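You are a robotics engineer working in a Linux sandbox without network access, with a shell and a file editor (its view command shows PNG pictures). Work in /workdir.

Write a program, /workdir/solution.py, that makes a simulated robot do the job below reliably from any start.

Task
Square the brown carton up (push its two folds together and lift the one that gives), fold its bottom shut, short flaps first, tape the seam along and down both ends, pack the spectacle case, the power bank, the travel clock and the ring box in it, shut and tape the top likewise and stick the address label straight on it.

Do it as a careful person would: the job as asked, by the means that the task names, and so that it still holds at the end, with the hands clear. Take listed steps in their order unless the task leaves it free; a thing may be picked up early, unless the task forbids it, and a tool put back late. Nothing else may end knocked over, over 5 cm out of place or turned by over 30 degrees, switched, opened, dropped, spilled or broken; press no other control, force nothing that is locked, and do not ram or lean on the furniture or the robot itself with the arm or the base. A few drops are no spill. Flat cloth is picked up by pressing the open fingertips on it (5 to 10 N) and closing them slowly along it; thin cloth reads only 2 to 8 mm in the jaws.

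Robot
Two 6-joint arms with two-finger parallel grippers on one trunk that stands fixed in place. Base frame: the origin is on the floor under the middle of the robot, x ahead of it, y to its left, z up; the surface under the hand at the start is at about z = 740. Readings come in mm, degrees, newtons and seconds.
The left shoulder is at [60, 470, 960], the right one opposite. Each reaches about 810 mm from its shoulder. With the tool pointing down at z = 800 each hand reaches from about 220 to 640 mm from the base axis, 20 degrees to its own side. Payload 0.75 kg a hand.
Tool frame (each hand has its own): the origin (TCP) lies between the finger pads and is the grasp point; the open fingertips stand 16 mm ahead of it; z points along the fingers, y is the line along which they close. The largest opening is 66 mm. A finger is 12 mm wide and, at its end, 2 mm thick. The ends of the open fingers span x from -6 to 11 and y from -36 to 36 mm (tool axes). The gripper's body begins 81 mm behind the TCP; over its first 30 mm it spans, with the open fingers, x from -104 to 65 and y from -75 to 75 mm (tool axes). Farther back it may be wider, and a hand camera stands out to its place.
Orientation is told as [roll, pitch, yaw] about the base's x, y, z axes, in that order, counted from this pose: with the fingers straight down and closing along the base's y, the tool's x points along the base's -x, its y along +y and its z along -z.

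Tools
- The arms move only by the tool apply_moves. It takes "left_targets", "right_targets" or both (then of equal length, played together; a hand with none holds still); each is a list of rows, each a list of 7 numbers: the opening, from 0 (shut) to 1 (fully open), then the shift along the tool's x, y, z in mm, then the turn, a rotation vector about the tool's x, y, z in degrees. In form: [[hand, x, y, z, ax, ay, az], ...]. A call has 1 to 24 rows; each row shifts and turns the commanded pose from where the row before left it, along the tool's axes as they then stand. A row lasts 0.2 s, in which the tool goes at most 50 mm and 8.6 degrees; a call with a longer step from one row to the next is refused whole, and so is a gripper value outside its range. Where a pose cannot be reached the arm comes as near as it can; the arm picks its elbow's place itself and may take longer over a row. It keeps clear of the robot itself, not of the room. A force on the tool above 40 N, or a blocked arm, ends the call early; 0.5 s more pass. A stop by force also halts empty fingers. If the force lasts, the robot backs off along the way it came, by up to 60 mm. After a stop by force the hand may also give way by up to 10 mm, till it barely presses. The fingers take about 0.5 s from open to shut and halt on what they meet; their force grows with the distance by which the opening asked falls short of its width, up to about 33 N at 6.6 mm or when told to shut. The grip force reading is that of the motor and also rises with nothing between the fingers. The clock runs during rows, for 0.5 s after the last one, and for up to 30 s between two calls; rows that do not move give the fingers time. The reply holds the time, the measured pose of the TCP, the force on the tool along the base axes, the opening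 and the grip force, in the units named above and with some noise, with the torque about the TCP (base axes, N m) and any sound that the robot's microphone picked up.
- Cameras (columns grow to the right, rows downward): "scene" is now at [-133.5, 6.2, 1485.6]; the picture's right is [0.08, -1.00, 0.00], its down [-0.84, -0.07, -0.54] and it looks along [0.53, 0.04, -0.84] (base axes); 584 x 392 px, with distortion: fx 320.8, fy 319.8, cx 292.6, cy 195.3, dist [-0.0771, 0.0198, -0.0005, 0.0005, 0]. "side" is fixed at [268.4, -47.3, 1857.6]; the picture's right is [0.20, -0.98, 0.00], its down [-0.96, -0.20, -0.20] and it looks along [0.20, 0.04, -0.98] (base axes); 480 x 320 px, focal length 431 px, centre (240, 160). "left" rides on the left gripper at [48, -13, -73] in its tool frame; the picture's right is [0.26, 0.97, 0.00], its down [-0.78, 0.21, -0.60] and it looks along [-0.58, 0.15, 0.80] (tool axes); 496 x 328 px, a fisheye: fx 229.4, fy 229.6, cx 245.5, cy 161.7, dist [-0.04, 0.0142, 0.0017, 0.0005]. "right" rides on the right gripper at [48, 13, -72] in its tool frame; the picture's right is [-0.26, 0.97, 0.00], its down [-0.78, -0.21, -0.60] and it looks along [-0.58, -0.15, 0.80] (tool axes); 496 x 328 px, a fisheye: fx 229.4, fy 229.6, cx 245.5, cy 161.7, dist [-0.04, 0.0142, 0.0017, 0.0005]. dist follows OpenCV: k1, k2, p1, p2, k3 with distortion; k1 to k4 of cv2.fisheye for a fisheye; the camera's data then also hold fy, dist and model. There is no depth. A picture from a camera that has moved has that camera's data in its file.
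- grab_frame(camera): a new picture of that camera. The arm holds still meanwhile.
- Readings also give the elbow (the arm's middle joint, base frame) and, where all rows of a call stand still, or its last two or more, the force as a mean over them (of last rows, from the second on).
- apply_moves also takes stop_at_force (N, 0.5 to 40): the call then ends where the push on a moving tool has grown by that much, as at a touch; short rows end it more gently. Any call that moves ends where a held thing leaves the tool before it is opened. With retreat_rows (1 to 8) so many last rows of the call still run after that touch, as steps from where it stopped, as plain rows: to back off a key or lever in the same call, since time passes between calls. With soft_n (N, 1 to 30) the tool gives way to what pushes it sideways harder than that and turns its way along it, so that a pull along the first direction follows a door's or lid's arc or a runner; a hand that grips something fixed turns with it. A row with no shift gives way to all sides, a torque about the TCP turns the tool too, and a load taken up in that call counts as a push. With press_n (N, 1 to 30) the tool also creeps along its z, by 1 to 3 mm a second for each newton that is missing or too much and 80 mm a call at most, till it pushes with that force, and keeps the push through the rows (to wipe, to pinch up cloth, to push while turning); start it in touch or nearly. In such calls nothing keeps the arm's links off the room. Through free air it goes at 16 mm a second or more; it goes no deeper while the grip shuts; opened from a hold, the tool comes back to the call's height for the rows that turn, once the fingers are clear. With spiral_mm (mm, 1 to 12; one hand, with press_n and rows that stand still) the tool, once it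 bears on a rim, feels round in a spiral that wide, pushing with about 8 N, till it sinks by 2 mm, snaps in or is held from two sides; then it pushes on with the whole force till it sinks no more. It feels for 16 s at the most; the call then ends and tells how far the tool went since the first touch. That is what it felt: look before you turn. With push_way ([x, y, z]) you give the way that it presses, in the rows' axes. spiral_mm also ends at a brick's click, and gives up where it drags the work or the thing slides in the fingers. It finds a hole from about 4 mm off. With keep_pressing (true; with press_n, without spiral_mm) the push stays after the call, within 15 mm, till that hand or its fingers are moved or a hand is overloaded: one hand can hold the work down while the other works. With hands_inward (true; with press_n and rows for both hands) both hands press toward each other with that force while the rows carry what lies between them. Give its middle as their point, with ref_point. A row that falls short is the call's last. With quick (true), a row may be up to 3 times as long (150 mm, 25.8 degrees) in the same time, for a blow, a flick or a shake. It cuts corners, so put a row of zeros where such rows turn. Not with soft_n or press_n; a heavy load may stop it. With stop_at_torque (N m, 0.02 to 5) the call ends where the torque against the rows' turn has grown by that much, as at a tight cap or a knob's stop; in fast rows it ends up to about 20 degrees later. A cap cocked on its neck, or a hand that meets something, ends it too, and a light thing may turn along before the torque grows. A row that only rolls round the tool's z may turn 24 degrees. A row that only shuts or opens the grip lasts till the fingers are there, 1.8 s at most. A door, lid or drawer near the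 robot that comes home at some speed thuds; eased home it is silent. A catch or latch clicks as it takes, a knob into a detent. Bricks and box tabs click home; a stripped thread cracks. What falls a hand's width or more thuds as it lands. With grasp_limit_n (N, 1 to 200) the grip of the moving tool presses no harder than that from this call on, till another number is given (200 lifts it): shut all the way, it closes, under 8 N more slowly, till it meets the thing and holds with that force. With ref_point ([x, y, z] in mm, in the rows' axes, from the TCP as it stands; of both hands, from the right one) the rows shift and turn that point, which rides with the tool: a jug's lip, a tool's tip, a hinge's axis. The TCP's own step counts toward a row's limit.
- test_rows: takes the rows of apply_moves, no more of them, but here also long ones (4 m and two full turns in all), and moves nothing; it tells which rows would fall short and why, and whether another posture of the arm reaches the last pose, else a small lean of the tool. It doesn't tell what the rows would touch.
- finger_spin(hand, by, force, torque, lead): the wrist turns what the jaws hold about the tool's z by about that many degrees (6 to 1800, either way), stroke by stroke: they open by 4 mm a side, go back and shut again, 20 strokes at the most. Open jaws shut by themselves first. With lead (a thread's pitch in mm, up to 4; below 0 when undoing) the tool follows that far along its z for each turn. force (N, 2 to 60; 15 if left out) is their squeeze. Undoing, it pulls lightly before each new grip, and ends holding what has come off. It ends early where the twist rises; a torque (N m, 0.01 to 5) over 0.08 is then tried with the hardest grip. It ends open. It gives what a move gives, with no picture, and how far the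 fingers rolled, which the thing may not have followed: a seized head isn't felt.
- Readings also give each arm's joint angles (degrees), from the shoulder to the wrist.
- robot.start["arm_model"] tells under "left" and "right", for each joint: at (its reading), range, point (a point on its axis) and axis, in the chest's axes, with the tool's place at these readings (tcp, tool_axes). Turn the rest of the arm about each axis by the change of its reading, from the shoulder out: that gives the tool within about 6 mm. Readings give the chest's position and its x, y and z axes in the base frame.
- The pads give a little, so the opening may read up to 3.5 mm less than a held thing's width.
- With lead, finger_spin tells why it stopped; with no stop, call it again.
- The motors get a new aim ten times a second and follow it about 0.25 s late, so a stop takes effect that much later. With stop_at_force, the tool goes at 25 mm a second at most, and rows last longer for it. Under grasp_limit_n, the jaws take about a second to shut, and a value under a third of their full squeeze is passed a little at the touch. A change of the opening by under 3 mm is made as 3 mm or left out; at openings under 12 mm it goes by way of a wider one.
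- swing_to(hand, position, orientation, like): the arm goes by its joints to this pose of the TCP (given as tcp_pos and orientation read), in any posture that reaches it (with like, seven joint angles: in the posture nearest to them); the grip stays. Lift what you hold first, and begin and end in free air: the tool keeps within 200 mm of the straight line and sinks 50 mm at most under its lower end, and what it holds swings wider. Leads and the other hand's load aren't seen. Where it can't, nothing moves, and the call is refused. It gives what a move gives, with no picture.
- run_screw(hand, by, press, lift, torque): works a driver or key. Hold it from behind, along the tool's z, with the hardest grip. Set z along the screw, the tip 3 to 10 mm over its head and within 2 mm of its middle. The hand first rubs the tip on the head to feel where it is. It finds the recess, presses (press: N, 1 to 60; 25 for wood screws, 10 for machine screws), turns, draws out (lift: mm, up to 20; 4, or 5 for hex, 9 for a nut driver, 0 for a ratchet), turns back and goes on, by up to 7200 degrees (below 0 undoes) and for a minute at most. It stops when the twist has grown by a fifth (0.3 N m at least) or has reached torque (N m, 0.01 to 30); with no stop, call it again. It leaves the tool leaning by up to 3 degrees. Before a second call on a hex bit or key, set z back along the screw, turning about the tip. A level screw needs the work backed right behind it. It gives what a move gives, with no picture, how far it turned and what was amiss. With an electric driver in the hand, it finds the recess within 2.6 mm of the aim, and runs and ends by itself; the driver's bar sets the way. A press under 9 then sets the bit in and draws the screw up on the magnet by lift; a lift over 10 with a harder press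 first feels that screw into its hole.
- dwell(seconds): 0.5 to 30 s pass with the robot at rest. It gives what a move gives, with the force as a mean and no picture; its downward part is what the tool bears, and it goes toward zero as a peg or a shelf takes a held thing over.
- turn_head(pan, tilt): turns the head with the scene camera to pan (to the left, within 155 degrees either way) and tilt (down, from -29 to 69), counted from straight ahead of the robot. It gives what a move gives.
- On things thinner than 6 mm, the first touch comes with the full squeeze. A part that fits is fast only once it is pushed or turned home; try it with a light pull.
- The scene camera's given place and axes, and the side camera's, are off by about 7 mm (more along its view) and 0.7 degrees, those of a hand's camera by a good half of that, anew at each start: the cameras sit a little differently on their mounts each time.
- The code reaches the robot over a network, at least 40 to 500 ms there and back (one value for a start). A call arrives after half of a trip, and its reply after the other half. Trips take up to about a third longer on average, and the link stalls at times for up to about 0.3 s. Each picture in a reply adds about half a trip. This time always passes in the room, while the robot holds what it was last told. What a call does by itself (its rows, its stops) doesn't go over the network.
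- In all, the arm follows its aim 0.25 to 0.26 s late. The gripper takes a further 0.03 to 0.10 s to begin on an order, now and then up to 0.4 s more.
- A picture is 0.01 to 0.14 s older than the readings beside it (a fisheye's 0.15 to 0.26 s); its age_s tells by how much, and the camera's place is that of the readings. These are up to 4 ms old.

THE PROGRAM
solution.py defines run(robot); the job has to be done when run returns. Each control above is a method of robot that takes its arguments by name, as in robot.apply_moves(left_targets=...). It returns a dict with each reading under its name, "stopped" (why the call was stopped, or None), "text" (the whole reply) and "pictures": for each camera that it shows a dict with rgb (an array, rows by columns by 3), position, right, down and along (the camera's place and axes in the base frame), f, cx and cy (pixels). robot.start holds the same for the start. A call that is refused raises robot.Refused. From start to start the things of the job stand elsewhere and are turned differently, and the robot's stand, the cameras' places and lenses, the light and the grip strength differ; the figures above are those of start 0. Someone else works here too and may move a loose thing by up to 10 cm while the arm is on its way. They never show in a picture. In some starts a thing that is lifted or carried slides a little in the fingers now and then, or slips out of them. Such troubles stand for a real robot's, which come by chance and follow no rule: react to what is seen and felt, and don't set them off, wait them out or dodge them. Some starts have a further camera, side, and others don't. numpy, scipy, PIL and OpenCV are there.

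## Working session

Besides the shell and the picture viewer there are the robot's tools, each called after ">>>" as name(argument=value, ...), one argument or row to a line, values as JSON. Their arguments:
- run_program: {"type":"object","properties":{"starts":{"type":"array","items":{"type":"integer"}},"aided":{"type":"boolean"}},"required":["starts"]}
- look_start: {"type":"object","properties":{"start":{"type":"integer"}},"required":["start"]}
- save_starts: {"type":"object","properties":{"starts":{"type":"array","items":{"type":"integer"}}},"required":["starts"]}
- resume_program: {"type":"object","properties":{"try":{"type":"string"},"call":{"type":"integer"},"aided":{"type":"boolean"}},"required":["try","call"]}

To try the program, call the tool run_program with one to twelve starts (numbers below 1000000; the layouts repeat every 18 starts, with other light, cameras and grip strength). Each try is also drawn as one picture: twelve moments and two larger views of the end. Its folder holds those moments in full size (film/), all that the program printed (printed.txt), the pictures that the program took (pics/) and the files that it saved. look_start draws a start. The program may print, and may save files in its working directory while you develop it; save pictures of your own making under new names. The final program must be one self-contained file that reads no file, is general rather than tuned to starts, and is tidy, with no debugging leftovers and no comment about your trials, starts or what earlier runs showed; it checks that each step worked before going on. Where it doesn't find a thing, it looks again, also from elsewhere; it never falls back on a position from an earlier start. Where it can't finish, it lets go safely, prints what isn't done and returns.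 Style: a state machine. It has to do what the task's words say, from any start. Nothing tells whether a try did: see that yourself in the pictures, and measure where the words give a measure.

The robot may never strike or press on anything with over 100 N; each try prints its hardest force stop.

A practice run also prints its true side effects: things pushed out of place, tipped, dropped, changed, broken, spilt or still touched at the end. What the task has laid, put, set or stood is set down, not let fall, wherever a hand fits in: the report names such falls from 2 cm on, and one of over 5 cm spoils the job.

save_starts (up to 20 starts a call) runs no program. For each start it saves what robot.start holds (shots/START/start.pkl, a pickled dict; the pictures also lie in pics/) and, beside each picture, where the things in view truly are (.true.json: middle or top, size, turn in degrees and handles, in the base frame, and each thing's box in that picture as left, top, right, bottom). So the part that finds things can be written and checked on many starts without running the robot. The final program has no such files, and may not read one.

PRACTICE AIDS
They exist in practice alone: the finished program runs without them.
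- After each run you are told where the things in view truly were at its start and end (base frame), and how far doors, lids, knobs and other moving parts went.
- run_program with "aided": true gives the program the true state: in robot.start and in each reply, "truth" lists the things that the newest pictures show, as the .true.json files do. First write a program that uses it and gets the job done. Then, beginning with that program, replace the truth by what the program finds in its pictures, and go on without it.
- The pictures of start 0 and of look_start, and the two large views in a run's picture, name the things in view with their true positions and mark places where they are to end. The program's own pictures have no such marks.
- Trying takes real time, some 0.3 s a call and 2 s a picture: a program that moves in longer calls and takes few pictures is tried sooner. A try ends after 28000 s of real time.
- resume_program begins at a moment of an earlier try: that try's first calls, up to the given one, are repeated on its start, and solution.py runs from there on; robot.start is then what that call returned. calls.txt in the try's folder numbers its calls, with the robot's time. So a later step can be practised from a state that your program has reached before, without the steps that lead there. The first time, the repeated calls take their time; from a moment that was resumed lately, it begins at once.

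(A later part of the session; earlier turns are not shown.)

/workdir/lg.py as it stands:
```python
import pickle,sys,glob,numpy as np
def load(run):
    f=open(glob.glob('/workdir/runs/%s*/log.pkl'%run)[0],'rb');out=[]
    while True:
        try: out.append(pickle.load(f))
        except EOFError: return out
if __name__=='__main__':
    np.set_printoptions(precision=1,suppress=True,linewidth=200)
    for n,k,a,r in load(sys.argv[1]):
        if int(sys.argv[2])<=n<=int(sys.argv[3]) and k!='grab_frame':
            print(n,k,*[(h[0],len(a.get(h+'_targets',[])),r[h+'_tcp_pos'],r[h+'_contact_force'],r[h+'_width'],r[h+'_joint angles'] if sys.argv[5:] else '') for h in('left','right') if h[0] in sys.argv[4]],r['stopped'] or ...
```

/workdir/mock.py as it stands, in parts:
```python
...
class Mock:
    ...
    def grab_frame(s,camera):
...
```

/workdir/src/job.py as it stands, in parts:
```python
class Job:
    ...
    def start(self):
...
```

```bash
cd /workdir; cat src/cal.py src/kin.py; cat mk.sh
```

```text
TABLE = 740.0
LOOKOUTS = [(93, 16, 114, -84, 60, -117), (84, 46, 67, -54, 105, -15), (78, 43, 54, -21, 88, 78),
            (31, 20, 108, 85, 26, 136), (29, 39, 73, 57, 80, 89), (18, 41, 67, 44, 104, -38)]
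FINGER_CORNER = vec(8.5, 34, 16)
PLAN = np.stack(np.meshgrid(np.arange(150, 900, 3.0), np.arange(-650, 650, 3.0), indexing="ij"), -1)


def from_above(picture, image, z):
    """An image of that picture laid out on the grid PLAN at this height."""
    pixels = picture.project(np.dstack([PLAN, np.full(PLAN.shape[:2], z)]))
    return sample(image, pixels), sample(picture.clear, pixels) > 0.99


def locate(view, boxes, z, yaws, allowed=True):
    """Where, at this height, the boxes' footprint stands out best in a view: x, y, yaw and the contrast."""
    likeness, shown = from_above(*view, z)
    reach = int(max(np.linalg.norm(F[:2, 3]) + np.linalg.norm(half[:2]) for F, half in boxes) / 3) + 9
    grid = np.stack(np.meshgrid(*[np.arange(-reach, reach + 1) * 3.0] * 2, [0], indexing="ij"), -1)[:, :, 0]
    best = []
    for yaw in yaws:
        out = np.min([gap((grid @ rot(Z, yaw)).reshape(-1, 3), *box) for box in boxes], 0).reshape(grid.shape[:2])
        inside, round_it = out < 0, (out > 9) & (out < 22)
        kernel = inside / inside.sum() - round_it / round_it.sum()
        score = cv2.filter2D(likeness * shown, -1, kernel, borderType=cv2.BORDER_CONSTANT) * allowed
        best.append((score.max(), *PLAN.reshape(-1, 2)[score.argmax()], yaw))
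    return np.roll(max(best), -1)


def lying(x, y, heading, shear):
    """The frame of the carton as it lies on its front wall; heading is the way its top points."""
    return pose((x, y, TABLE + 4 + 85 * sincos(shear)[0]), rot(Z, heading) @ np.column_stack([Y, Z, X]))


def against_card(body, picture):
    """A picture's redness, yellowness and lightness, counted from those of the card."""
    return np.moveaxis(tint(picture) - body.card[picture.camera], 2, 0)


def card_view(body, picture):
    return picture, ramp(against_card(body, picture)[1], -0.18, -0.07)


def card_level(picture, frame):
    """The flat carton's tint at some points of this picture."""
    pixels = picture.project(apply(frame, [(x, 6, z) for x in range(-150, 151, 30) for z in range(-90, 91, 30)]))
    return sample(tint(picture), pixels[None])[0][picture.shows(pixels)]


def find_flat(body):
    """Where the flat carton lies, as x, y and heading, and the picture that shows it."""
    picture = body.look("scene")
    yellow = tint(picture)[..., 1]
    above, shown = from_above(picture, yellow, TABLE + 8)
    yellow -= np.median(above[shown & (np.abs(PLAN - (500, 0)) < (220, 500)).all(2)])
    view = picture, ramp(yellow, 0.07, 0.14) * ramp(-yellow, -0.45, -0.35)
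    start = locate(view, [(np.eye(4), vec(136, 205, 1))], TABLE + 8, range(-90, 90, 4))[:3]
    body.card["scene"] = np.median(card_level(picture, lying(*start, 2)), 0)
    fit = Fit(lambda x: (placed(lying(*x, 2), carton_plates(2)), None), [card_view(body, picture)], start, (20, 20, 5))
    if fit.share < 0.6:
        raise Failed("the flat carton is not in sight")
    return fit.x, picture


def fingertip(pictures, side):
    """The pixel of a fingertip's corner, which stays dark in all pictures of its hand's camera."""
    first, corner = pictures[0], FINGER_CORNER * (1, side, 1)
    expected, beyond = first.project([corner, corner + (2, 0, 4)], first.given)
    grid = expected + np.stack(np.meshgrid(*[np.arange(-25, 25, 0.25)] * 2), -1)
    patch = sample(np.max([p.rgb[..., 0] for p in pictures], axis=0).astype(np.float32), grid)
    dark = grid[patch <= np.percentile(patch, (3, 60)) @ (0.7, 0.3) + 0.5]
    ahead = dark @ unit(beyond - expected)
    return dark[ahead > ahead.max() - 0.5].mean(0)


def calibrate(body):
    """Finds the arms' and the cameras' errors from views of the flat carton and of the fingertips."""
    start, scene = find_flat(body)
    pictures = {name: [] for name in SIDE}
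    for name, own in pictures.items():
        for q in LOOKOUTS:
            body.travel(**{name: vec(*q)})
            own.append(body.look(name))
        body.withdraw(name)
        body.card[name] = np.percentile(np.concatenate([card_level(p, lying(*start, 2)) for p in own]), 55, 0)
    if np.abs(find_flat(body)[0] - start).max() > 2:
        raise Failed("the carton was moved meanwhile")
    plates, first = carton_plates(2), {"left": 9, "right": 26}
    tips = {name: [fingertip(own, side) for side in (-1, 1)] for name, own in pictures.items()}

    def model(x):
        cameras = [scene.given @ nudge(x[3:9])]
        for name, own in pictures.items():
            errors = x[first[name]:]
            kin = Kinematics(name, errors[12:17])
            cameras += [kin.fk(p.angles + errors[:6]) @ p.given @ nudge(errors[6:12]) for p in own]
        return placed(shifted(lying(*x[:3], 2), 0.7 * Z), plates), cameras

    def tip_misses(x):
        return np.tile([own[0].project(FINGER_CORNER * [(1, -1, 1), (1, 1, 1)],
                                       own[0].given @ nudge(x[first[name] + 6:])) - tips[name]
                        for name, own in pictures.items()], 15).ravel()

    arm_spread = [0.7, 0.4, 0.4, 2, 2, 2.5, 4, 4, 5, 0.3, 0.3, 0.3, 1, 1, 1, 0.15, 0.15]
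    fit = Fit(model, [card_view(body, p) for p in [scene] + pictures["left"] + pictures["right"]],
              np.r_[start, np.zeros(40)], [20, 20, 3, 7, 7, 10, 0.7, 0.7, 0.7] + 2 * arm_spread,
              (32, 32, 20, 12, 6, 3, 3), tip_misses)
    print('cal', round(fit.share, 2), np.median(np.abs(fit.errors)).round(2))
    if fit.share < 0.6:
        raise Failed("the views of the carton do not agree")
    body.head = nudge(fit.x[3:9])
    for name, arm in body.arms.items():
        arm.adjust(fit.x[first[name]:])
    return fit.x[:3]
import collections
import math
import re
import cv2
import numpy as np
from scipy.optimize import least_squares
from scipy.spatial.transform import Rotation

X, Y, Z = np.eye(3)
DOWN = np.diag([-1.0, 1.0, -1.0])
SIDE = {"left": 1.0, "right": -1.0}


def vec(*v):
    return np.array(v, float)


def unit(v):
    return np.asarray(v, float) / max(np.linalg.norm(v), 1e-12)


def rot(axis, degrees):
    return cv2.Rodrigues(unit(axis) * math.radians(degrees))[0]


def rotvec(R):
    return np.degrees(Rotation.from_matrix(R).as_rotvec())


def from_rotvec(v):
    return cv2.Rodrigues(np.radians(np.asarray(v, float)))[0]


def pose(p, R=None):
    T = np.eye(4)
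    T[:3, 3] = p
    if R is not None:
        T[:3, :3] = R
    return T


def inv(T):
    return pose(-T[:3, :3].T @ T[:3, 3], T[:3, :3].T)


def apply(T, p):
    return np.asarray(p, float) @ T[:3, :3].T + T[:3, 3]


def from_rpy(rpy):
    return rot(Z, rpy[2]) @ rot(Y, rpy[1]) @ rot(X, rpy[0]) @ DOWN


def to_rpy(R):
    return Rotation.from_matrix(R @ DOWN.T).as_euler("xyz", degrees=True)


def aim(z, y):
    """Tool axes with the fingers along z, closing as nearly along y as can be."""
    z = unit(z)
    y = unit(np.asarray(y, float) - z * np.dot(y, z))
    return np.column_stack([np.cross(y, z), y, z])


def blend(A, B, s):
    R = A[:3, :3] @ from_rotvec(s * rotvec(A[:3, :3].T @ B[:3, :3]))
    return pose(A[:3, 3] + s * (B[:3, 3] - A[:3, 3]), R)


def distance(A, B):
    """Millimetres between two poses, a degree counting as four."""
    return max(np.linalg.norm(A[:3, 3] - B[:3, 3]), 4 * np.linalg.norm(rotvec(A[:3, :3].T @ B[:3, :3])))


def sincos(degrees):
    return math.sin(math.radians(degrees)), math.cos(math.radians(degrees))


def shifted(T, by):
    return pose(T[:3, 3] + by, T[:3, :3])


def wrap(a, period=360.0):
    return (a + period / 2) % period - period / 2


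UPPER, FORE, HAND = vec(59.55, 0, 300.0), 300.0, 199.8
LOW = vec(-175, -104, 2, -175, -105, -175)
HIGH = vec(175, 70, 178, 175, 126, 175)
FLANGE = np.column_stack([-Z, Y, X])


class Kinematics:
    """One arm; joints are waist, shoulder, elbow, forearm roll, wrist pitch, wrist roll."""

    def __init__(self, name, error=(0, 0, 0, 0, 0)):
        self.shoulder = vec(60, 470 * SIDE[name], 960) + error[:3]
        self.tilt = from_rotvec((*error[3:], 0))
        s = -SIDE[name]
        self.sign = vec(s, 1, 1, s, 1, s)

    def chain(self, q):
        a = np.asarray(q) * self.sign
        R1 = self.tilt @ rot(Z, a[0])
        R2 = R1 @ rot(Y, a[1])
        R3 = R2 @ rot(Y, a[2] - 90)
        R4 = R3 @ rot(X, a[3])
        R5 = R4 @ rot(Y, a[4])
        R6 = R5 @ rot(X, a[5])
        elbow = self.shoulder + R2 @ UPPER
        wrist = elbow + FORE * R3[:, 0]
        points = [self.shoulder, self.shoulder, elbow, wrist, wrist, wrist]
        axes = np.array([R1[:, 2], R1[:, 1], R1[:, 1], R3[:, 0], R4[:, 1], R5[:, 0]]) * self.sign[:, None]
        return pose(wrist + HAND * R6[:, 0], R6 @ FLANGE), points, axes

    def fk(self, q):
        return self.chain(q)[0]

    def jacobian(self, q):
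        T, points, axes = self.chain(q)
        return np.vstack([np.cross(axes, T[:3, 3] - np.array(points)).T, axes.T])

    def effort(self, q, loads):
        """The joint torques that bear the arm itself and these forces, given with their places on the tool."""
        T, points, axes = self.chain(q)
        acting = [(apply(T, (-5, 0, -110)), 8.3 * Z, 6), ((points[2] + points[3]) / 2, 8.8 * Z, 3),
                  ((points[1] + points[2]) / 2, 7.8 * Z, 2)] + [(apply(T, p), force, 6) for p, force in loads]
        return sum((np.cross(p - np.array(points), force) * axes).sum(1) * (np.arange(6) < joints)
                   for p, force, joints in acting) / 1000

    def ik(self, T, near):
        """The elbow-up joints nearest to near, and by how many mm the wrist is out of reach."""
        w = (T[:3, 3] - HAND * T[:3, 2] - self.shoulder) @ self.tilt
        a0 = math.degrees(math.atan2(w[1], w[0]))
        r, L = math.hypot(w[0], w[1]), np.linalg.norm(UPPER)
        d = math.hypot(r, w[2])
        short = max(0.0, d - (L + FORE - 3))
        d -= short
        lift = math.atan2(w[2], r) + math.acos(np.clip((L * L + d * d - FORE ** 2) / (2 * L * d), -1, 1))
        inner = math.acos(np.clip((L * L + FORE ** 2 - d * d) / (2 * L * FORE), -1, 1))
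        lean = math.degrees(math.atan2(UPPER[0], UPPER[2]))
        a1 = 90 - math.degrees(lift) - lean
        a2 = 180 - math.degrees(inner) + lean
        M = (self.tilt @ rot(Z, a0) @ rot(Y, a1 + a2 - 90)).T @ T[:3, :3] @ FLANGE.T
        a4 = math.degrees(math.acos(np.clip(M[0, 0], -1, 1)))
        a3 = math.degrees(math.atan2(M[1, 0], -M[2, 0]))
        a5 = math.degrees(math.atan2(M[0, 1], M[0, 2]))
        options = [vec(a0, a1, a2, a3, a4, a5), vec(a0, a1, a2, a3 + 180, -a4, a5 + 180)]
        options = [near + wrap(o * self.sign - near) for o in options]
        return min(options, key=lambda o: np.abs(o - near).sum()), short

    def lifted(self, q, up, back):
        """These joints with the wrist raised and drawn toward the shoulder."""
        T, joints, _ = self.chain(q)
        out = unit((joints[3] - self.shoulder) * vec(1, 1, 0))
        raised = self.ik(shifted(T, up * Z - back * out), q)[0]
        return np.r_[raised[:2], max(raised[2], 30), q[3:]]

    def room(self, q, T):
        """How far, in degrees or mm, these joints are from a limit, full stretch or a straight wrist."""
        reach = np.linalg.norm(UPPER) + FORE - np.linalg.norm(T[:3, 3] - HAND * T[:3, 2] - self.shoulder)
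        return min(reach, abs(q[4]), *(q - LOW), *(HIGH - q))

    def follow(self, q, path):
        """The least room on the way through these poses, starting from the joints q."""
        least = self.room(q, path[0])
        for A, B in zip(path, path[1:]):
            for T in (blend(A, B, s) for s in np.linspace(0, 1, 2 + int(distance(A, B) / 30))[1:]):
                q = self.ik(T, q)[0]
                least = min(least, self.room(q, T))
        return least

    def plan(self, path, near=None):
        """The joints to begin a path with, the wrist bent whichever way suits it, and their least room."""
        q = wrap(self.ik(path[0], vec(0, 0, 90, 0, 90, 0))[0])
        options = [(o, self.follow(o, path)) for o in (q, wrap(vec(*q[:3], q[3] + 180, -q[4], q[5] + 180)))]
        near = q if near is None else near
        return max(options, key=lambda o: min(o[1], 12) + o[1] / 1000 - np.abs(o[0] - near).sum() / 100
                   - 3 * (o[0][4] * near[4] < 0))
#!/bin/bash
cd /workdir; out=""; for f in "$@"; do out="$out src/$f.py"; done
python3 - $out <<'P'
import sys
open('solution.py','w').write('\n\n'.join(open(f).read().strip('\n')+'\n' for f in sys.argv[1:]))
P
python3 -m py_compile solution.py
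```

```bash
cd /workdir; cat mock.py; cat vis.py
```

```text
"""Kinematic stand-in for the robot: python3 mock.py [start]  (runs solution.py, flat-shaded pictures of robot.world)"""
import sys,pickle,numpy as np
G={};exec(compile(open('/workdir/solution.py').read(),'solution.py','exec'),G);globals().update({k:v for k,v in G.items() if not k.startswith('__')})
class Mock:
    class Refused(Exception): pass
    mock=True
    def __init__(s,n):
        s.start=pickle.load(open(f'/workdir/shots/{n}/start.pkl','rb'));s.t=0;s.calls=0
        import json;s.start['truth']=json.load(open(f'/workdir/shots/{n}/pics/000_scene.true.json'))
        if isinstance(s.start['truth'],dict): s.start['truth']=[v for v in s.start['truth'].values() if isinstance(v,list)][0]
        s.K={n:Kinematics(n) for n in SIDE};s.q={n:np.delete(s.start[n+'_joint angles'],2) for n in SIDE};s.cmd={n:s.K[n].fk(s.q[n]) for n in SIDE};s.qc=dict(s.q);s.w={n:66. for n in SIDE}
        s.M={n:inv(s.cmd[n])@Picture(s.start['pictures'][n]).T for n in SIDE};s.scene=Picture(s.start['pictures']['scene']).T
        s.world=placed(lying(*true_flat(s.start['truth']),2),carton_plates(2));s.least={}
    def resume(s,f):
        c=s.ck=pickle.load(open(f,'rb'));s.t=c['t'];s.file=f;c['arms']=c['body']['arms']
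        for n in SIDE: a=c['arms'][n];s.q[n]=a['angles'].copy();s.qc[n]=s.q[n].copy();s.cmd[n]=a['command'].copy();s.w[n]=a['width']
        s.turn_head(0,50);s.start.update(s.reply()|{'pictures':s.start['pictures']})
    def others(s):
        if not hasattr(s,'things'):
            s.things={};t={x['name']:x for x in s.start['truth']};g=t.get('red tape gun',dict(handles=[(400,-480,769)],yaw=50));s.gun=pose(g['handles'][0],rot(Z,g['yaw']))
            for g,col in zip(GOODS,((30,45,110),(32,32,34),(170,40,40),(80,35,110))):
                if g.name in t: s.things[g.name]=(placed(g.lying(*t[g.name]['centre'][:2],t[g.name]['yaw']),g.boxes),col)
        G=s.body.right.T@s.body.right.grasp if s.body.right.weight>3 else s.gun
        return s.things|dict(handle=(placed(G,GUN[:1]),(170,60,52)),roll=(placed(G,GUN[1:]),(170,105,40)),hub=(placed(G,prism(pose((127,27,0)),36,26,3)),(170,60,52)))
    def between(s,n):
        p=s.cmd[n][:3,3]
        if n=='right' and hasattr(s,'gun') and (s.body.right.weight>3 or np.linalg.norm(p-apply(s.gun,(45,0,0)))<25): return 21.3
        j=getattr(s,'job',None)
        if n=='left' and j and j.packing and j.unpacked and j.packing.good is j.unpacked[0]: return 2*j.packing.good.half[1]
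        return 2.5
    def reply(s):
        r=dict(t=s.t,stopped=None,text='',pictures={});s.calls+=1
        for n in SIDE:
            T=s.K[n].fk(s.q[n]);r.update({n+'_tcp_pos':T[:3,3].tolist(),n+'_orientation':to_rpy(T[:3,:3]),n+'_joint angles':np.insert(s.q[n],2,0),n+'_width':s.w[n],n+'_contact_force':[0,0,0],n+'_grip_force':0})
        return r
    def goto(s,n,near):
        q=s.K[n].ik(s.cmd[n],near)[0];a=getattr(s,'body',None) and s.body.arms[n];tau=s.K[n].effort(q,[(a.contact,a.load),(a.middle,a.weight*Z)] if a else []);band=PLAY+RUB*abs(tau);rest=q-GIVE*tau;s.qc[n]=q;s.q[n]=np.clip(s.q[n],rest-band,rest+band)
    def apply_moves(s,**a):
        for n in SIDE:
            rows=a.get(n+'_targets',[]);assert len(rows)<=24
            for r in rows:
                assert 0<=r[0]<=1 and np.linalg.norm(r[1:4])<=50 and np.linalg.norm(r[4:])<=8.6
                s.cmd[n]=s.cmd[n]@pose(r[1:4],from_rotvec(r[4:]));s.goto(n,s.qc[n]);s.w[n]=max(66*r[0],s.between(n))
        s.t+=.2*max(len(a.get(n+'_targets',[])) for n in SIDE)+.5;return s.reply()
    def swing_to(s,hand,position,orientation,like):
        s.cmd[hand]=pose(position,from_rpy(orientation));s.goto(hand,np.delete(like,2));s.t+=3;return s.reply()
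    def dwell(s,seconds): assert .5<=seconds<=30;s.t+=seconds;return s.reply()
    def turn_head(s,pan,tilt):
        s.scene=pose((-125,0,1490),rot(Z,pan)@rot(Y,tilt)@np.column_stack([-Y,-Z,X]));return s.reply()
    def grab_frame(s,camera):
        d=dict(s.start['pictures'][camera]);T=s.scene if camera=='scene' else s.K[camera].fk(s.q[camera])@s.M[camera]
        d.update(position=T[:3,3],right=T[:3,0],down=T[:3,1],along=T[:3,2]);P=Picture(d)
        if hasattr(s,'ck'):
            if camera=='scene': T=T@s.ck['body']['head']
            else: a=s.ck['arms'][camera];T=s.K[camera].fk(s.q[camera]+a['offset'])@s.M[camera]@a['mount']
            P.T=T
        v,u=np.indices(P.clear.shape);hit=np.isfinite(depth(s.world,T[:3,3],P.rays(np.c_[u.ravel(),v.ravel()]))).reshape(u.shape)
        im=np.where(hit[...,None],(160,130,85),(85,66,56)).astype(float)
        if hasattr(s,'ck'): im[...,2]*=np.exp(np.log(136/91)-np.ravel(s.ck['body']['card'][camera])[:2][-1])
        far=depth(s.world,T[:3,3],P.rays(np.c_[u.ravel(),v.ravel()]))
        for boxes,col in getattr(s,'others',dict)().values():
            d2=depth(boxes,T[:3,3],P.rays(np.c_[u.ravel(),v.ravel()]));im[(d2<far).reshape(u.shape)]=col;far=np.minimum(far,d2)
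        im=im.astype('uint8')
        if camera in SIDE:
            for sd in(-1,1): hide(P,apply(s.K[camera].fk(s.q[camera]),finger_points(s.w[camera]-3,sd)-Z),0)
            im[P.clear==0]=25
        d['rgb']=cv2.GaussianBlur(im,(0,0),.8);s.calls+=1
        return dict(pictures={camera:d},text='')
if __name__=='__main__':
    import os;os.makedirs('/tmp/mk',exist_ok=True);os.chdir('/tmp/mk')
    import glob
    m=Mock(int(sys.argv[1].split('start')[-1])%18)
    if sys.argv[2:]: m.resume(glob.glob('/workdir/runs/%s*/k_*_%s.pkl'%(sys.argv[1],sys.argv[2]))[0])
    G['run'](m);print('mock done t=%.0f calls=%d'%(m.t,m.calls))
import os,sys;sys.argv[0].startswith("lg") or os.path.exists("/workdir/v/m.png") and os.remove("/workdir/v/m.png")
import dev;from dev import *
import pickle,glob,json,os
dev.load(*open('/workdir/parts.txt').read().split(),'dbg');globals().update({k:v for k,v in vars(dev).items() if not k.startswith('_')})
from lg import load as loadlog
class Replay:
    """A robot that serves the saved pictures of a run: use(call) before looking."""
    def __init__(s,run,ck=None):
        s.dir=glob.glob('/workdir/runs/%s*'%run)[0];s.log=loadlog(run);s.grabs=[i for i,l in enumerate(s.log) if l[1]=='grab_frame']
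        fs=sorted(glob.glob(s.dir+'/pics/*.png'),key=lambda f:int(os.path.basename(f).split('_')[0]));s.files=fs[-len(s.grabs):]
        s.c=pickle.load(open(sorted(glob.glob('/workdir/runs/%s*/k_*.pkl'%(ck or run)))[0],'rb'));s.start=[l[3] for l in s.log if l[1]!='grab_frame'][0]
        s.j=Job(s);restore(s.j,s.c);s.b=s.j.body
    def use(s,k):
        s.k=k;prior=[l[3] for l in s.log[:s.grabs[k]] if l[1]!='grab_frame']
        if prior: s.now=prior[-1];s.b.update(s.now)
        return s.b
    def dwell(s,seconds): return s.now
    def grab_frame(s,camera):
        f=s.files[s.k];assert camera in f,f;d=json.load(open(f[:-4]+'.json'));d['rgb']=cv2.imread(f)[...,::-1].copy()
        d.update(getattr(s,'lens',{}).get(camera,{}));return dict(pictures={camera:d})
def overlay(P,boxes,box=None,k=3,like=None):
    im=P.rgb[...,::-1].copy() if like is None else np.dstack([(like*255).astype('uint8')]*3)
    im=(255*(im/255.)**.7).astype('uint8');im[P.clear==0]//=2;im=cv2.resize(im,None,fx=k,fy=k,interpolation=cv2.INTER_CUBIC)
    for p in outline(P,boxes,4)[2]: cv2.circle(im,tuple(np.round((p+.5)*k-.5).astype(int)),1,(0,0,255),-1)
    return im if box is None else im[box[2]*k:box[3]*k,box[0]*k:box[1]*k]
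```

```bash
cd /workdir; ls runs/089* runs/089*/pics runs/090*/ runs/090*/pics; cat runs/089*/printed.txt | cut -c1-220; cat runs/090*/printed.txt | cut -c1-200; cat mont.py
```

```text
runs/089_start12:
calls.txt
film
film.png
k_at_628.pkl
k_held_650.pkl
log.pkl
pics
printed.txt
solution.py

runs/089_start12/pics:
687_scene.json
687_scene.png
690_right.json
690_right.png
694_right.json
694_right.png
700_right.json
700_right.png
704_right.json
704_right.png
707_right.json
707_right.png
710_right.json
710_right.png
713_right.json
713_right.png
718_right.json
718_right.png
722_left.json
722_left.png

runs/090_start12/:
calls.txt
film
film.png
k_free_686.pkl
k_laid_671.pkl
log.pkl
pics
printed.txt
solution.py

runs/090_start12/pics:
728_left.json
728_left.png
734_left.json
734_left.png
737_left.json
737_left.png
740_left.json
740_left.png
743_left.json
743_left.png
746_left.json
746_left.png
750_left.json
750_left.png
753_left.json
753_left.png
756_left.json
756_left.png
761_left.json
761_left.png
resumed 085_start12/k_label_613.pkl 0.3
  label scene [ 733.  -361.9   -8.4] 1.00/23
-1
  label right [ 727.9 -363.2   -9.3] 0.98/56
== at 628
0.3 [ -4.   1. -11.] [('address label', [728.0, -362.0, 825.0], -100.0, 0, [815.0, 836.0])]
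0.0 [-2.  1. -2.] [('address label', [722.0, -362.0, 833.0], -100.0, 30, [815.0, 851.0])]
0.0 [1. 2. 7.] [('address label', [722.0, -363.0, 834.0], -100.0, 18, [815.0, 853.0])]
0.0 [-0. -0.  5.] [('address label', [711.0, -358.0, 870.0], -99.0, 47, [830.0, 909.0])]
0.0 [ 2.  2. -3.] [('address label', [345.0, -91.0, 937.0], -121.0, 47, [898.0, 977.0])]
gaze 20
0.0 [ 2.  1. -3.] [('address label', [345.0, -91.0, 938.0], -121.0, 47, [898.0, 978.0])]
== held 650
resumed 089_start12/k_held_650.pkl 0.5
gaze 21
46 0.0 [ 1.  1. -0.] [-1. -3. -1.] [(array([-13.,  46.,  42.]), -122.0, 47, [845.0, 924.0])]
36 0.0 [-0.  2. -0.] [-1. -3. -1.] [(array([-9., 46., 35.]), -122.0, 37, [845.0, 911.0])]
24 0.0 [0. 2. 0.] [ 1.  0. -1.] [(array([-3., 46., 26.]), -122.0, 25, [845.0, 893.0])]
12 0.0 [-1.  1. -1.] [-0. -5. -1.] [(array([ 1., 46., 17.]), -122.0, 9, [845.0, 875.0])]
4 0.0 [-1.  2. -7.] [-0. -2.  4.] [(array([ 1., 46., 13.]), -122.0, 0, [845.0, 866.0])]
== laid 671
open 8.1 [-1.  2. -7.] [1. 4. 0.] [(array([ 3., 46., 11.]), -122.0, 0, [845.0, 863.0])]
12 8.1 [ 0.  2. -3.] [-1. -3.  1.] [(array([ 4., 47.,  8.]), -122.0, 0, [845.0, 857.0])]
35 8.1 [ 1.  1. -0.] [-0.  3. -1.] [(array([ 5., 46.,  2.]), -122.0, 0, [845.0, 846.0])]
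end 8.1 [-3. -0. -1.] [ 2. -0.  2.] [(array([ 5., 46.,  2.]), -122.0, 0, [845.0, 846.0])]
== free 686
import sys,cv2,numpy as np
def mont(files,out,cols,scale=1.0,labels=None):
    ims=[cv2.imread(f) if isinstance(f,str) else f for f in files]
    ims=[cv2.resize(i,None,fx=scale,fy=scale,interpolation=cv2.INTER_CUBIC if scale>1 else cv2.INTER_AREA) for i in ims]
    h=max(i.shape[0] for i in ims);w=max(i.shape[1] for i in ims)
    rows=(len(ims)+cols-1)//cols
    M=np.zeros((rows*h,cols*w,3),np.uint8)
    for k,i in enumerate(ims):
        r,c=divmod(k,cols);M[r*h:r*h+i.shape[0],c*w:c*w+i.shape[1]]=i
        l=labels[k] if labels else (files[k][-28:] if isinstance(files[k],str) else str(k))
        cv2.putText(M,l,(c*w+3,r*h+12),0,0.4,(0,255,255),1)
    cv2.imwrite(out,M)
if __name__=='__main__':
    mont(sys.argv[4:],sys.argv[1],int(sys.argv[2]),float(sys.argv[3]))
```

```bash
cd /workdir; p=runs/089_start12/pics; python3 mont.py v/m.png 3 0.85 $p/690_right.png $p/700_right.png $p/704_right.png $p/713_right.png $p/718_right.png $p/722_left.png
```

```text
(no output)
```

View /workdir/v/m.png

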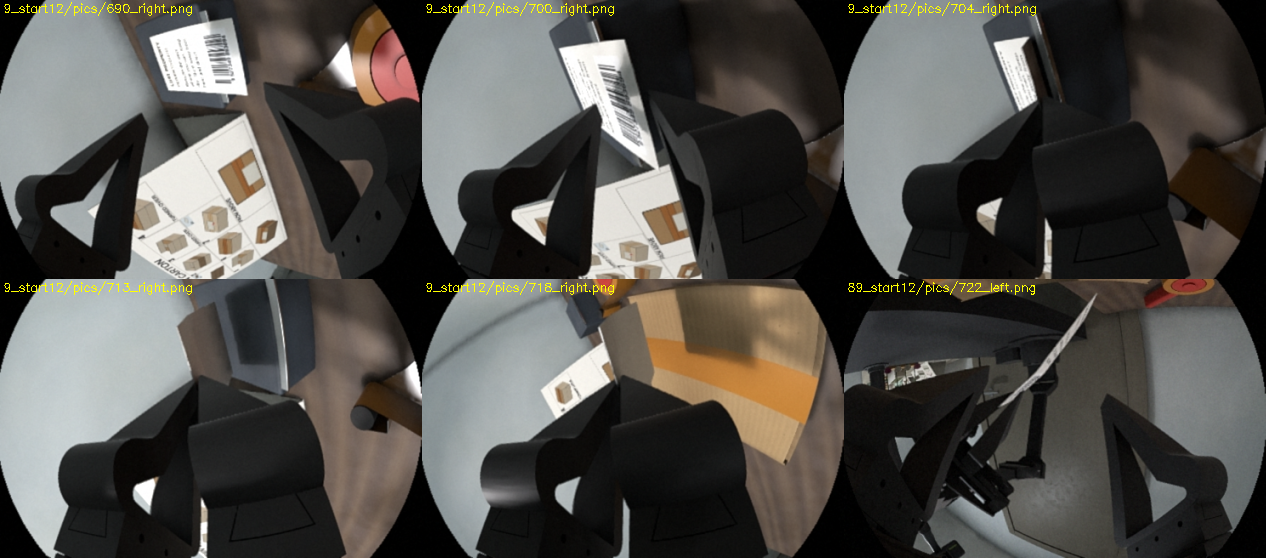

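```bash
cd /workdir; cat runs/088_start2/printed.txt | cut -c1-110 | grep -v '^#' | head -120; ls -la --time-style=full-iso runs/088_start2/k_square_53.pkl runs/088_start2/k_label* runs/088_start2/solution.py; tail -3 runs/088_start2/calls.txt | cut -c1-150
```

```text
cal 1.01 0.25
== square 53
  z 743.5 753.5 406.0
1.0 6.5
  see 424 -52 -29 25 0.82/68
== square 81
  see 398 -92 -27 92 0.65/63
== square 109
== stand 110
  rooms [(11, -22, 1), (-3, -32, 1)]
  rooms [(22, -32, 1), (20, -40, 1)]
  held 2.4 2.4
== stand 128
  rooms [(21, -12, 1), (17, -12, 1)]
TIGHT left [369, 42, -6]
TIGHT right [367, 47, -4]
stopped: stopped in row 3 (left hand): the force on the tool passed its limit at 43 N (the readings are from a
  held 2.4 2.8
== bench 151
  rooms [(25, 0, 1), (24, -12, 1)]
  held 2.4 2.4
== bench 166
== fold_short 167
short 0.8323025182164245
  see 368 -56 145 89 0 87 -3 87 0.75/103
== fold_long 183
long 4.541611336015762
  see 367 -55 146 90 51 88 55 87 0.84/102
== take_gun 204
  gun scene [ 373.9 -470.8   38.4] 0.91/40
  gun right [ 373.5 -469.2   39.5] 0.69/85
  gun right [ 374.2 -469.2   39.7] 0.66/87
== tape 219
  seat [0.7 1.4 0. ] 0.46/27
   !! heard: snap
== lay_gun 269
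  seat [ 2.6  2.7 -2.5] 0.52/39
== flip 284
gaze 21
gaze 21
  see 380 -12 169 90 6 -1 2 1 0.90/90
== take_good 324
  spect left [351.1 242.2  14.1] 0.97 0.47/38
  spect left [350.1 239.6  14.4] 0.93 0.48/41
== stow 341
  seat [-0.2  0.6 -1. ] 0.59/45
  stowed 1.0 8
== take_good 362
== stow 382
  seat [-0.2 -1.1 -1.2] 0.82/47
  stowed 0.51 15
== take_good 402
  trave left [555.5 362.5  -4.6] 0.60 0.88/36
  trave left [555.7 363.2  -3.2] 0.31 0.73/44
== stow 420
  seat [ 1.1 -0.5  2.1] 0.64/38
  stowed 0.46 15
== take_good 444
== stow 462
  seat [-0.2  1.   1.5] 0.91/49
  stowed 1.0 15
== bench 482
  rooms [(25, 0, 1), (23, -22, 1)]
  held 2.4 2.4
== bench 501
== fold_short 502
short 5.235057408465599
  see 360 -59 145 88 2 87 -2 87 0.76/83
== fold_long 523
ROOM right 3.3582533009410156 [ 57.3 -14.2 132.   -3.5  22.5   5.5]
long 3.6680850157418945
  see 358 -59 145 89 49 88 55 88 0.85/86
== take_gun 546
  gun scene [ 375.4 -470.9   38.3] 0.91/39
  gun right [ 375.3 -469.2   39.3] 0.73/93
  gun right [ 375.6 -469.2   39.6] 0.64/83
== tape 561
  seat [ 0.7 -0.9 -1.4] 0.65/37
   !! heard: snap
== lay_gun 612
  seat [ 1.1  4.8 -3. ] 0.45/34
== label 626
gaze 21
gaze 21
-rw-r--r-- 1 agent agent  8698 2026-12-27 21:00:32.408570027 +0000 runs/088_start2/k_label_626.pkl
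-rw-r--r-- 1 agent agent  7303 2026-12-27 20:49:06.871421043 +0000 runs/088_start2/k_square_53.pkl
-rw-r--r-- 1 agent agent 84045 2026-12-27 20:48:11.977705320 +0000 runs/088_start2/solution.py
638 1494.3 s grab_frame
639 1500.1 s apply_moves
640 1501.1 s apply_moves
```

```bash
cd /workdir; cat lg.py | head -30; python3 - <<'E'
from lg import load
import numpy as np
L=load('088_start2')
for l in L:
    if 128<=l[0]<=151 and l[1]!='grab_frame':
        r=l[3];print(l[0],l[1][:6],len(l[2].get('left_targets',[])),np.round(r['left_tcp_pos']),np.round(r['left_contact_force']),r['left_width'],np.round(r['right_tcp_pos']),np.round(r['right_contact_force']),r['right_width'],(r['stopped'] or '')[:200])
E
```

```text
import pickle,sys,glob,numpy as np
def load(run):
    f=open(glob.glob('/workdir/runs/%s*/log.pkl'%run)[0],'rb');out=[]
    while True:
        try: out.append(pickle.load(f))
        except EOFError: return out
if __name__=='__main__':
    np.set_printoptions(precision=1,suppress=True,linewidth=200)
    for n,k,a,r in load(sys.argv[1]):
        if int(sys.argv[2])<=n<=int(sys.argv[3]) and k!='grab_frame':
            print(n,k,*[(h[0],len(a.get(h+'_targets',[])),r[h+'_tcp_pos'],r[h+'_contact_force'],r[h+'_width'],r[h+'_joint angles'] if sys.argv[5:] else '') for h in('left','right') if h[0] in sys.argv[4]],r['stopped'] or '')
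128 dwell 0 [ 374.  522. 1240.] [ 1.  0. -1.] 39.2 [ 372. -524. 1241.] [ 0. -0. -2.] 39.5 
129 apply_ 24 [ 401.  376. 1039.] [ 1. -1.  4.] 66.1 [ 396. -396. 1047.] [0. 0. 5.] 66.1 
130 apply_ 20 [306. 200. 960.] [ 2. -2. -1.] 66.1 [ 306. -220.  968.] [ 0.  2. -2.] 66.1 
131 apply_ 12 [320. 118. 844.] [ 1.  2. -0.] 66.1 [ 321. -141.  850.] [ 1. -7.  2.] 66.1 
133 apply_ 8 [380. 120. 833.] [-3.  5.  1.] 66.1 [ 382. -140.  837.] [-2. -5.  1.] 66.1 
134 apply_ 3 [380. 118. 834.] [-0.  0. -2.] 66.1 [ 383. -138.  834.] [-1. -1. -2.] 66.1 
135 apply_ 3 [378. 119. 833.] [0. 4. 1.] 66.1 [ 383. -138.  834.] [-1. -1. -2.] 66.1 
136 apply_ 6 [378. 119. 833.] [ 1. -0.  1.] 2.4 [ 383. -137.  834.] [-0.  0.  0.] 2.4 
137 apply_ 24 [ 308.  106. 1020.] [-7. 11. -5.] 2.4 [ 320. -130. 1022.] [ -8. -11.  -6.] 2.4 
138 apply_ 6 [ 339.  107. 1007.] [-10.  10.  -6.] 2.4 [ 351. -130. 1006.] [-4. -3. -3.] 2.4 
139 apply_ 6 [ 340.  105. 1004.] [ 6. -5. 16.] 2.4 [ 353. -133.  998.] [ 5.  2. 13.] 2.4 
140 apply_ 3 [ 340.  105. 1004.] [ 7. -8. 28.] 2.4 [ 353. -132.  998.] [ 1. -3. 15.] 2.8 
141 apply_ 3 [ 340.  106. 1005.] [-1.  2.  0.] 2.4 [ 353. -131.  998.] [6. 4. 9.] 3.1 stopped in row 3 (left hand): the force on the tool passed its limit at 43 N (the readings are from after the stop); the commanded pose is now the measured one
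142 apply_ 15 [ 340.  106. 1004.] [-5.  4.  8.] 2.4 [ 353. -133.  998.] [ 2. -3. 10.] 2.4 
143 apply_ 3 [ 339.  106. 1004.] [ 0.  1. 22.] 2.4 [ 353. -133.  998.] [ -6. -12.  11.] 2.4 
144 apply_ 3 [ 339.  106. 1004.] [-9.  8. 24.] 2.4 [ 353. -132.  998.] [ -3. -11.  18.] 2.8 
145 apply_ 5 [341. 109. 975.] [ 2. -2.  4.] 39.2 [ 348. -126.  982.] [1. 1. 4.] 39.5 
146 apply_ 7 [ 342.  109. 1021.] [-6.  6. -4.] 39.2 [ 349. -126. 1032.] [ 0. -0.  1.] 39.5 
147 apply_ 21 [ 376.  519. 1241.] [4. 1. 6.] 39.2 [ 373. -521. 1242.] [ 2. -1.  3.] 39.5 
148 swing_ 0 [ 375.  520. 1241.] [ 3. -0.  2.] 39.2 [ 373. -521. 1242.] [ 1. -1.  3.] 39.5 
149 swing_ 0 [ 375.  520. 1241.] [5. 0. 8.] 39.2 [ 372. -523. 1242.] [ 5. -0.  8.] 39.5 
151 dwell 0 [ 375.  520. 1241.] [5. 0. 6.] 39.2 [ 372. -523. 1242.] [ 6. -1.  7.] 39.5 
```

```bash
cd /workdir; grep -n "" runs/088_start2/calls.txt | sed -n '134,142p' | cut -c1-80; cat > solution.py <<'E'
def run(robot):
    print(robot.start['left_tcp_pos'],robot.start['right_tcp_pos'])
    r=robot.grab_frame(camera='scene');robot.grab_frame(camera='left')
    for t in r['truth']:
        if t['name'].startswith('brown'): print({k:v for k,v in t.items() if k in('name','centre','yaw','tilt','now','foot_top_z')})
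E
```

```text
134:134 330.6 s apply_moves
135:135 331.9 s apply_moves
136:136 334.4 s apply_moves
137:137 340.0 s apply_moves
138:138 342.0 s apply_moves
139:139 344.0 s apply_moves
140:140 345.4 s apply_moves
141:141 346.7 s apply_moves
142:142 350.5 s apply_moves
```

>>> resume_program(
  try="088_start2",
  call=139,
  aided=true,
)

```text
start 2: the program ran to its end; ended at 345 s after 2 calls; force stops 0; side effects: parcel left bottom is still touched; parcel right bottom is still touched; picture: runs/091_start2/film.png
truly, at the start (base frame, mm): spectacle case middle [355.0, 240.0, 757.0], turned 14.0 degrees; brown carton inside top [424.0, 34.0, 828.0], turned -119.0 degrees; power bank middle [434.0, 351.0, 751.0], turned 99.0 degrees; travel clock middle [560.0, 360.0, 753.0], turned -4.0 degrees; ring box middle [549.0, 258.0, 757.0], turned -47.0 degrees; address label middle [664.0, -377.0, 815.0], turned -115.0 degrees; brown carton back bottom flap middle [298.0, -90.0, 752.0], turned to 0.0 degrees (shut 90.0, open 0.0); brown carton back wall middle [380.0, -136.0, 752.0], turned to 178.0 degrees (shut 90.0, open 0.0); brown carton front bottom flap middle [381.0, 58.0, 742.0], turned to 0.0 degrees (shut 90.0, open 0.0); brown carton left bottom flap middle [402.0, 87.0, 749.0], turned to 0.0 degrees (shut 90.0, open 0.0); brown carton left wall middle [480.0, 43.0, 749.0], turned to 2.0 degrees (shut 90.0, open 0.0); brown carton back top flap middle [462.0, -181.0, 752.0], turned to 0.0 degrees (shut 90.0, open 0.0); brown carton front top flap middle [545.0, -33.0, 742.0], turned to 0.0 degrees (shut 90.0, open 0.0); brown carton left top flap middle [559.0, -1.0, 749.0], turned to 0.0 degrees (shut 90.0, open 0.0)
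truly, at the end (base frame, mm): brown carton middle [252.0, -19.0, 876.0], turned -87.0 degrees; spectacle case middle [355.0, 240.0, 757.0], turned 14.0 degrees; brown carton inside top [339.0, -14.0, 921.0], turned -87.0 degrees; power bank middle [434.0, 351.0, 751.0], turned 99.0 degrees; travel clock middle [560.0, 360.0, 753.0], turned -4.0 degrees; ring box middle [549.0, 258.0, 757.0], turned -47.0 degrees; address label middle [664.0, -377.0, 815.0], turned -115.0 degrees; brown carton right bottom flap middle [346.0, -136.0, 966.0], turned to 2.4 degrees (shut 90.0, open 0.0); brown carton left bottom flap middle [333.0, 107.0, 966.0], turned to -1.9 degrees (shut 90.0, open 0.0); brown carton right wall middle [346.0, -138.0, 876.0], turned to 88.3 degrees (shut 90.0, open 0.0); brown carton left wall middle [333.0, 105.0, 876.0], turned to 88.3 degrees (shut 90.0, open 0.0); brown carton back bottom flap middle [426.0, -14.0, 970.0], turned to 0.0 degrees (shut 90.0, open 0.0); brown carton front bottom flap middle [252.0, -19.0, 970.0], turned to 0.0 degrees (shut 90.0, open 0.0); brown carton back wall middle [426.0, -14.0, 876.0], turned to 91.7 degrees (shut 90.0, open 0.0); brown carton right top flap middle [346.0, -138.0, 786.0], turned to -0.0 degrees (shut 90.0, open 0.0); brown carton left top flap middle [333.0, 105.0, 786.0], turned to 0.0 degrees (shut 90.0, open 0.0)
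truly, parts that move: brown carton back bottom flap turns from 90 (shut) to 0 (open) degrees: 0 at the start, 0 to 0 on the way, 0 at the end; brown carton back wall turns from 90 (shut) to 0 (open) degrees: 178 at the start, 45.9 to 178 on the way, 91.7 at the end; brown carton front bottom flap turns from 90 (shut) to 0 (open) degrees: 0 at the start, 0 to 0 on the way, 0 at the end; brown carton left bottom flap turns from 90 (shut) to 0 (open) degrees: 0 at the start, -1.9 to 1.6 on the way, -1.9 at the end; brown carton left wall turns from 90 (shut) to 0 (open) degrees: 2 at the start, 2 to 134.1 on the way, 88.3 at the end; brown carton back top flap turns from 90 (shut) to 0 (open) degrees: 0 at the start, 0 to 0 on the way, 0 at the end; brown carton front top flap turns from 90 (shut) to 0 (open) degrees: 0 at the start, 0 to 1.8 on the way, 1.6 at the end; brown carton left top flap turns from 90 (shut) to 0 (open) degrees: 0 at the start, 0 to 0 on the way, 0 at the end
[340.0, 104.7, 1004.6] [352.9, -132.5, 998.3]
{'name': 'brown carton', 'centre': [252.0, -19.0, 876.0], 'yaw': -87.0, 'tilt': 90, 'foot_top_z': [826.0, 927.0]}
{'name': 'brown carton inside', 'yaw': -87.0}
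{'name': 'brown carton right bottom flap', 'centre': [346.0, -136.0, 966.0], 'now': 2.5}
{'name': 'brown carton left bottom flap', 'centre': [333.0, 107.0, 966.0], 'now': -1.9}
{'name': 'brown carton right wall', 'centre': [346.0, -138.0, 876.0], 'now': 88.3}
{'name': 'brown carton left wall', 'centre': [333.0, 105.0, 876.0], 'now': 88.3}
{'name': 'brown carton back bottom flap', 'centre': [426.0, -14.0, 970.0], 'now': 0.0}
{'name': 'brown carton front bottom flap', 'centre': [252.0, -19.0, 970.0], 'now': 0.0}
{'name': 'brown carton back wall', 'centre': [426.0, -14.0, 876.0], 'now': 91.7}
{'name': 'brown carton left top flap', 'centre': [333.0, 105.0, 786.0], 'now': 0.0}
{'name': 'brown carton back top flap', 'centre': [426.0, -14.0, 783.0], 'now': 0.0}
```

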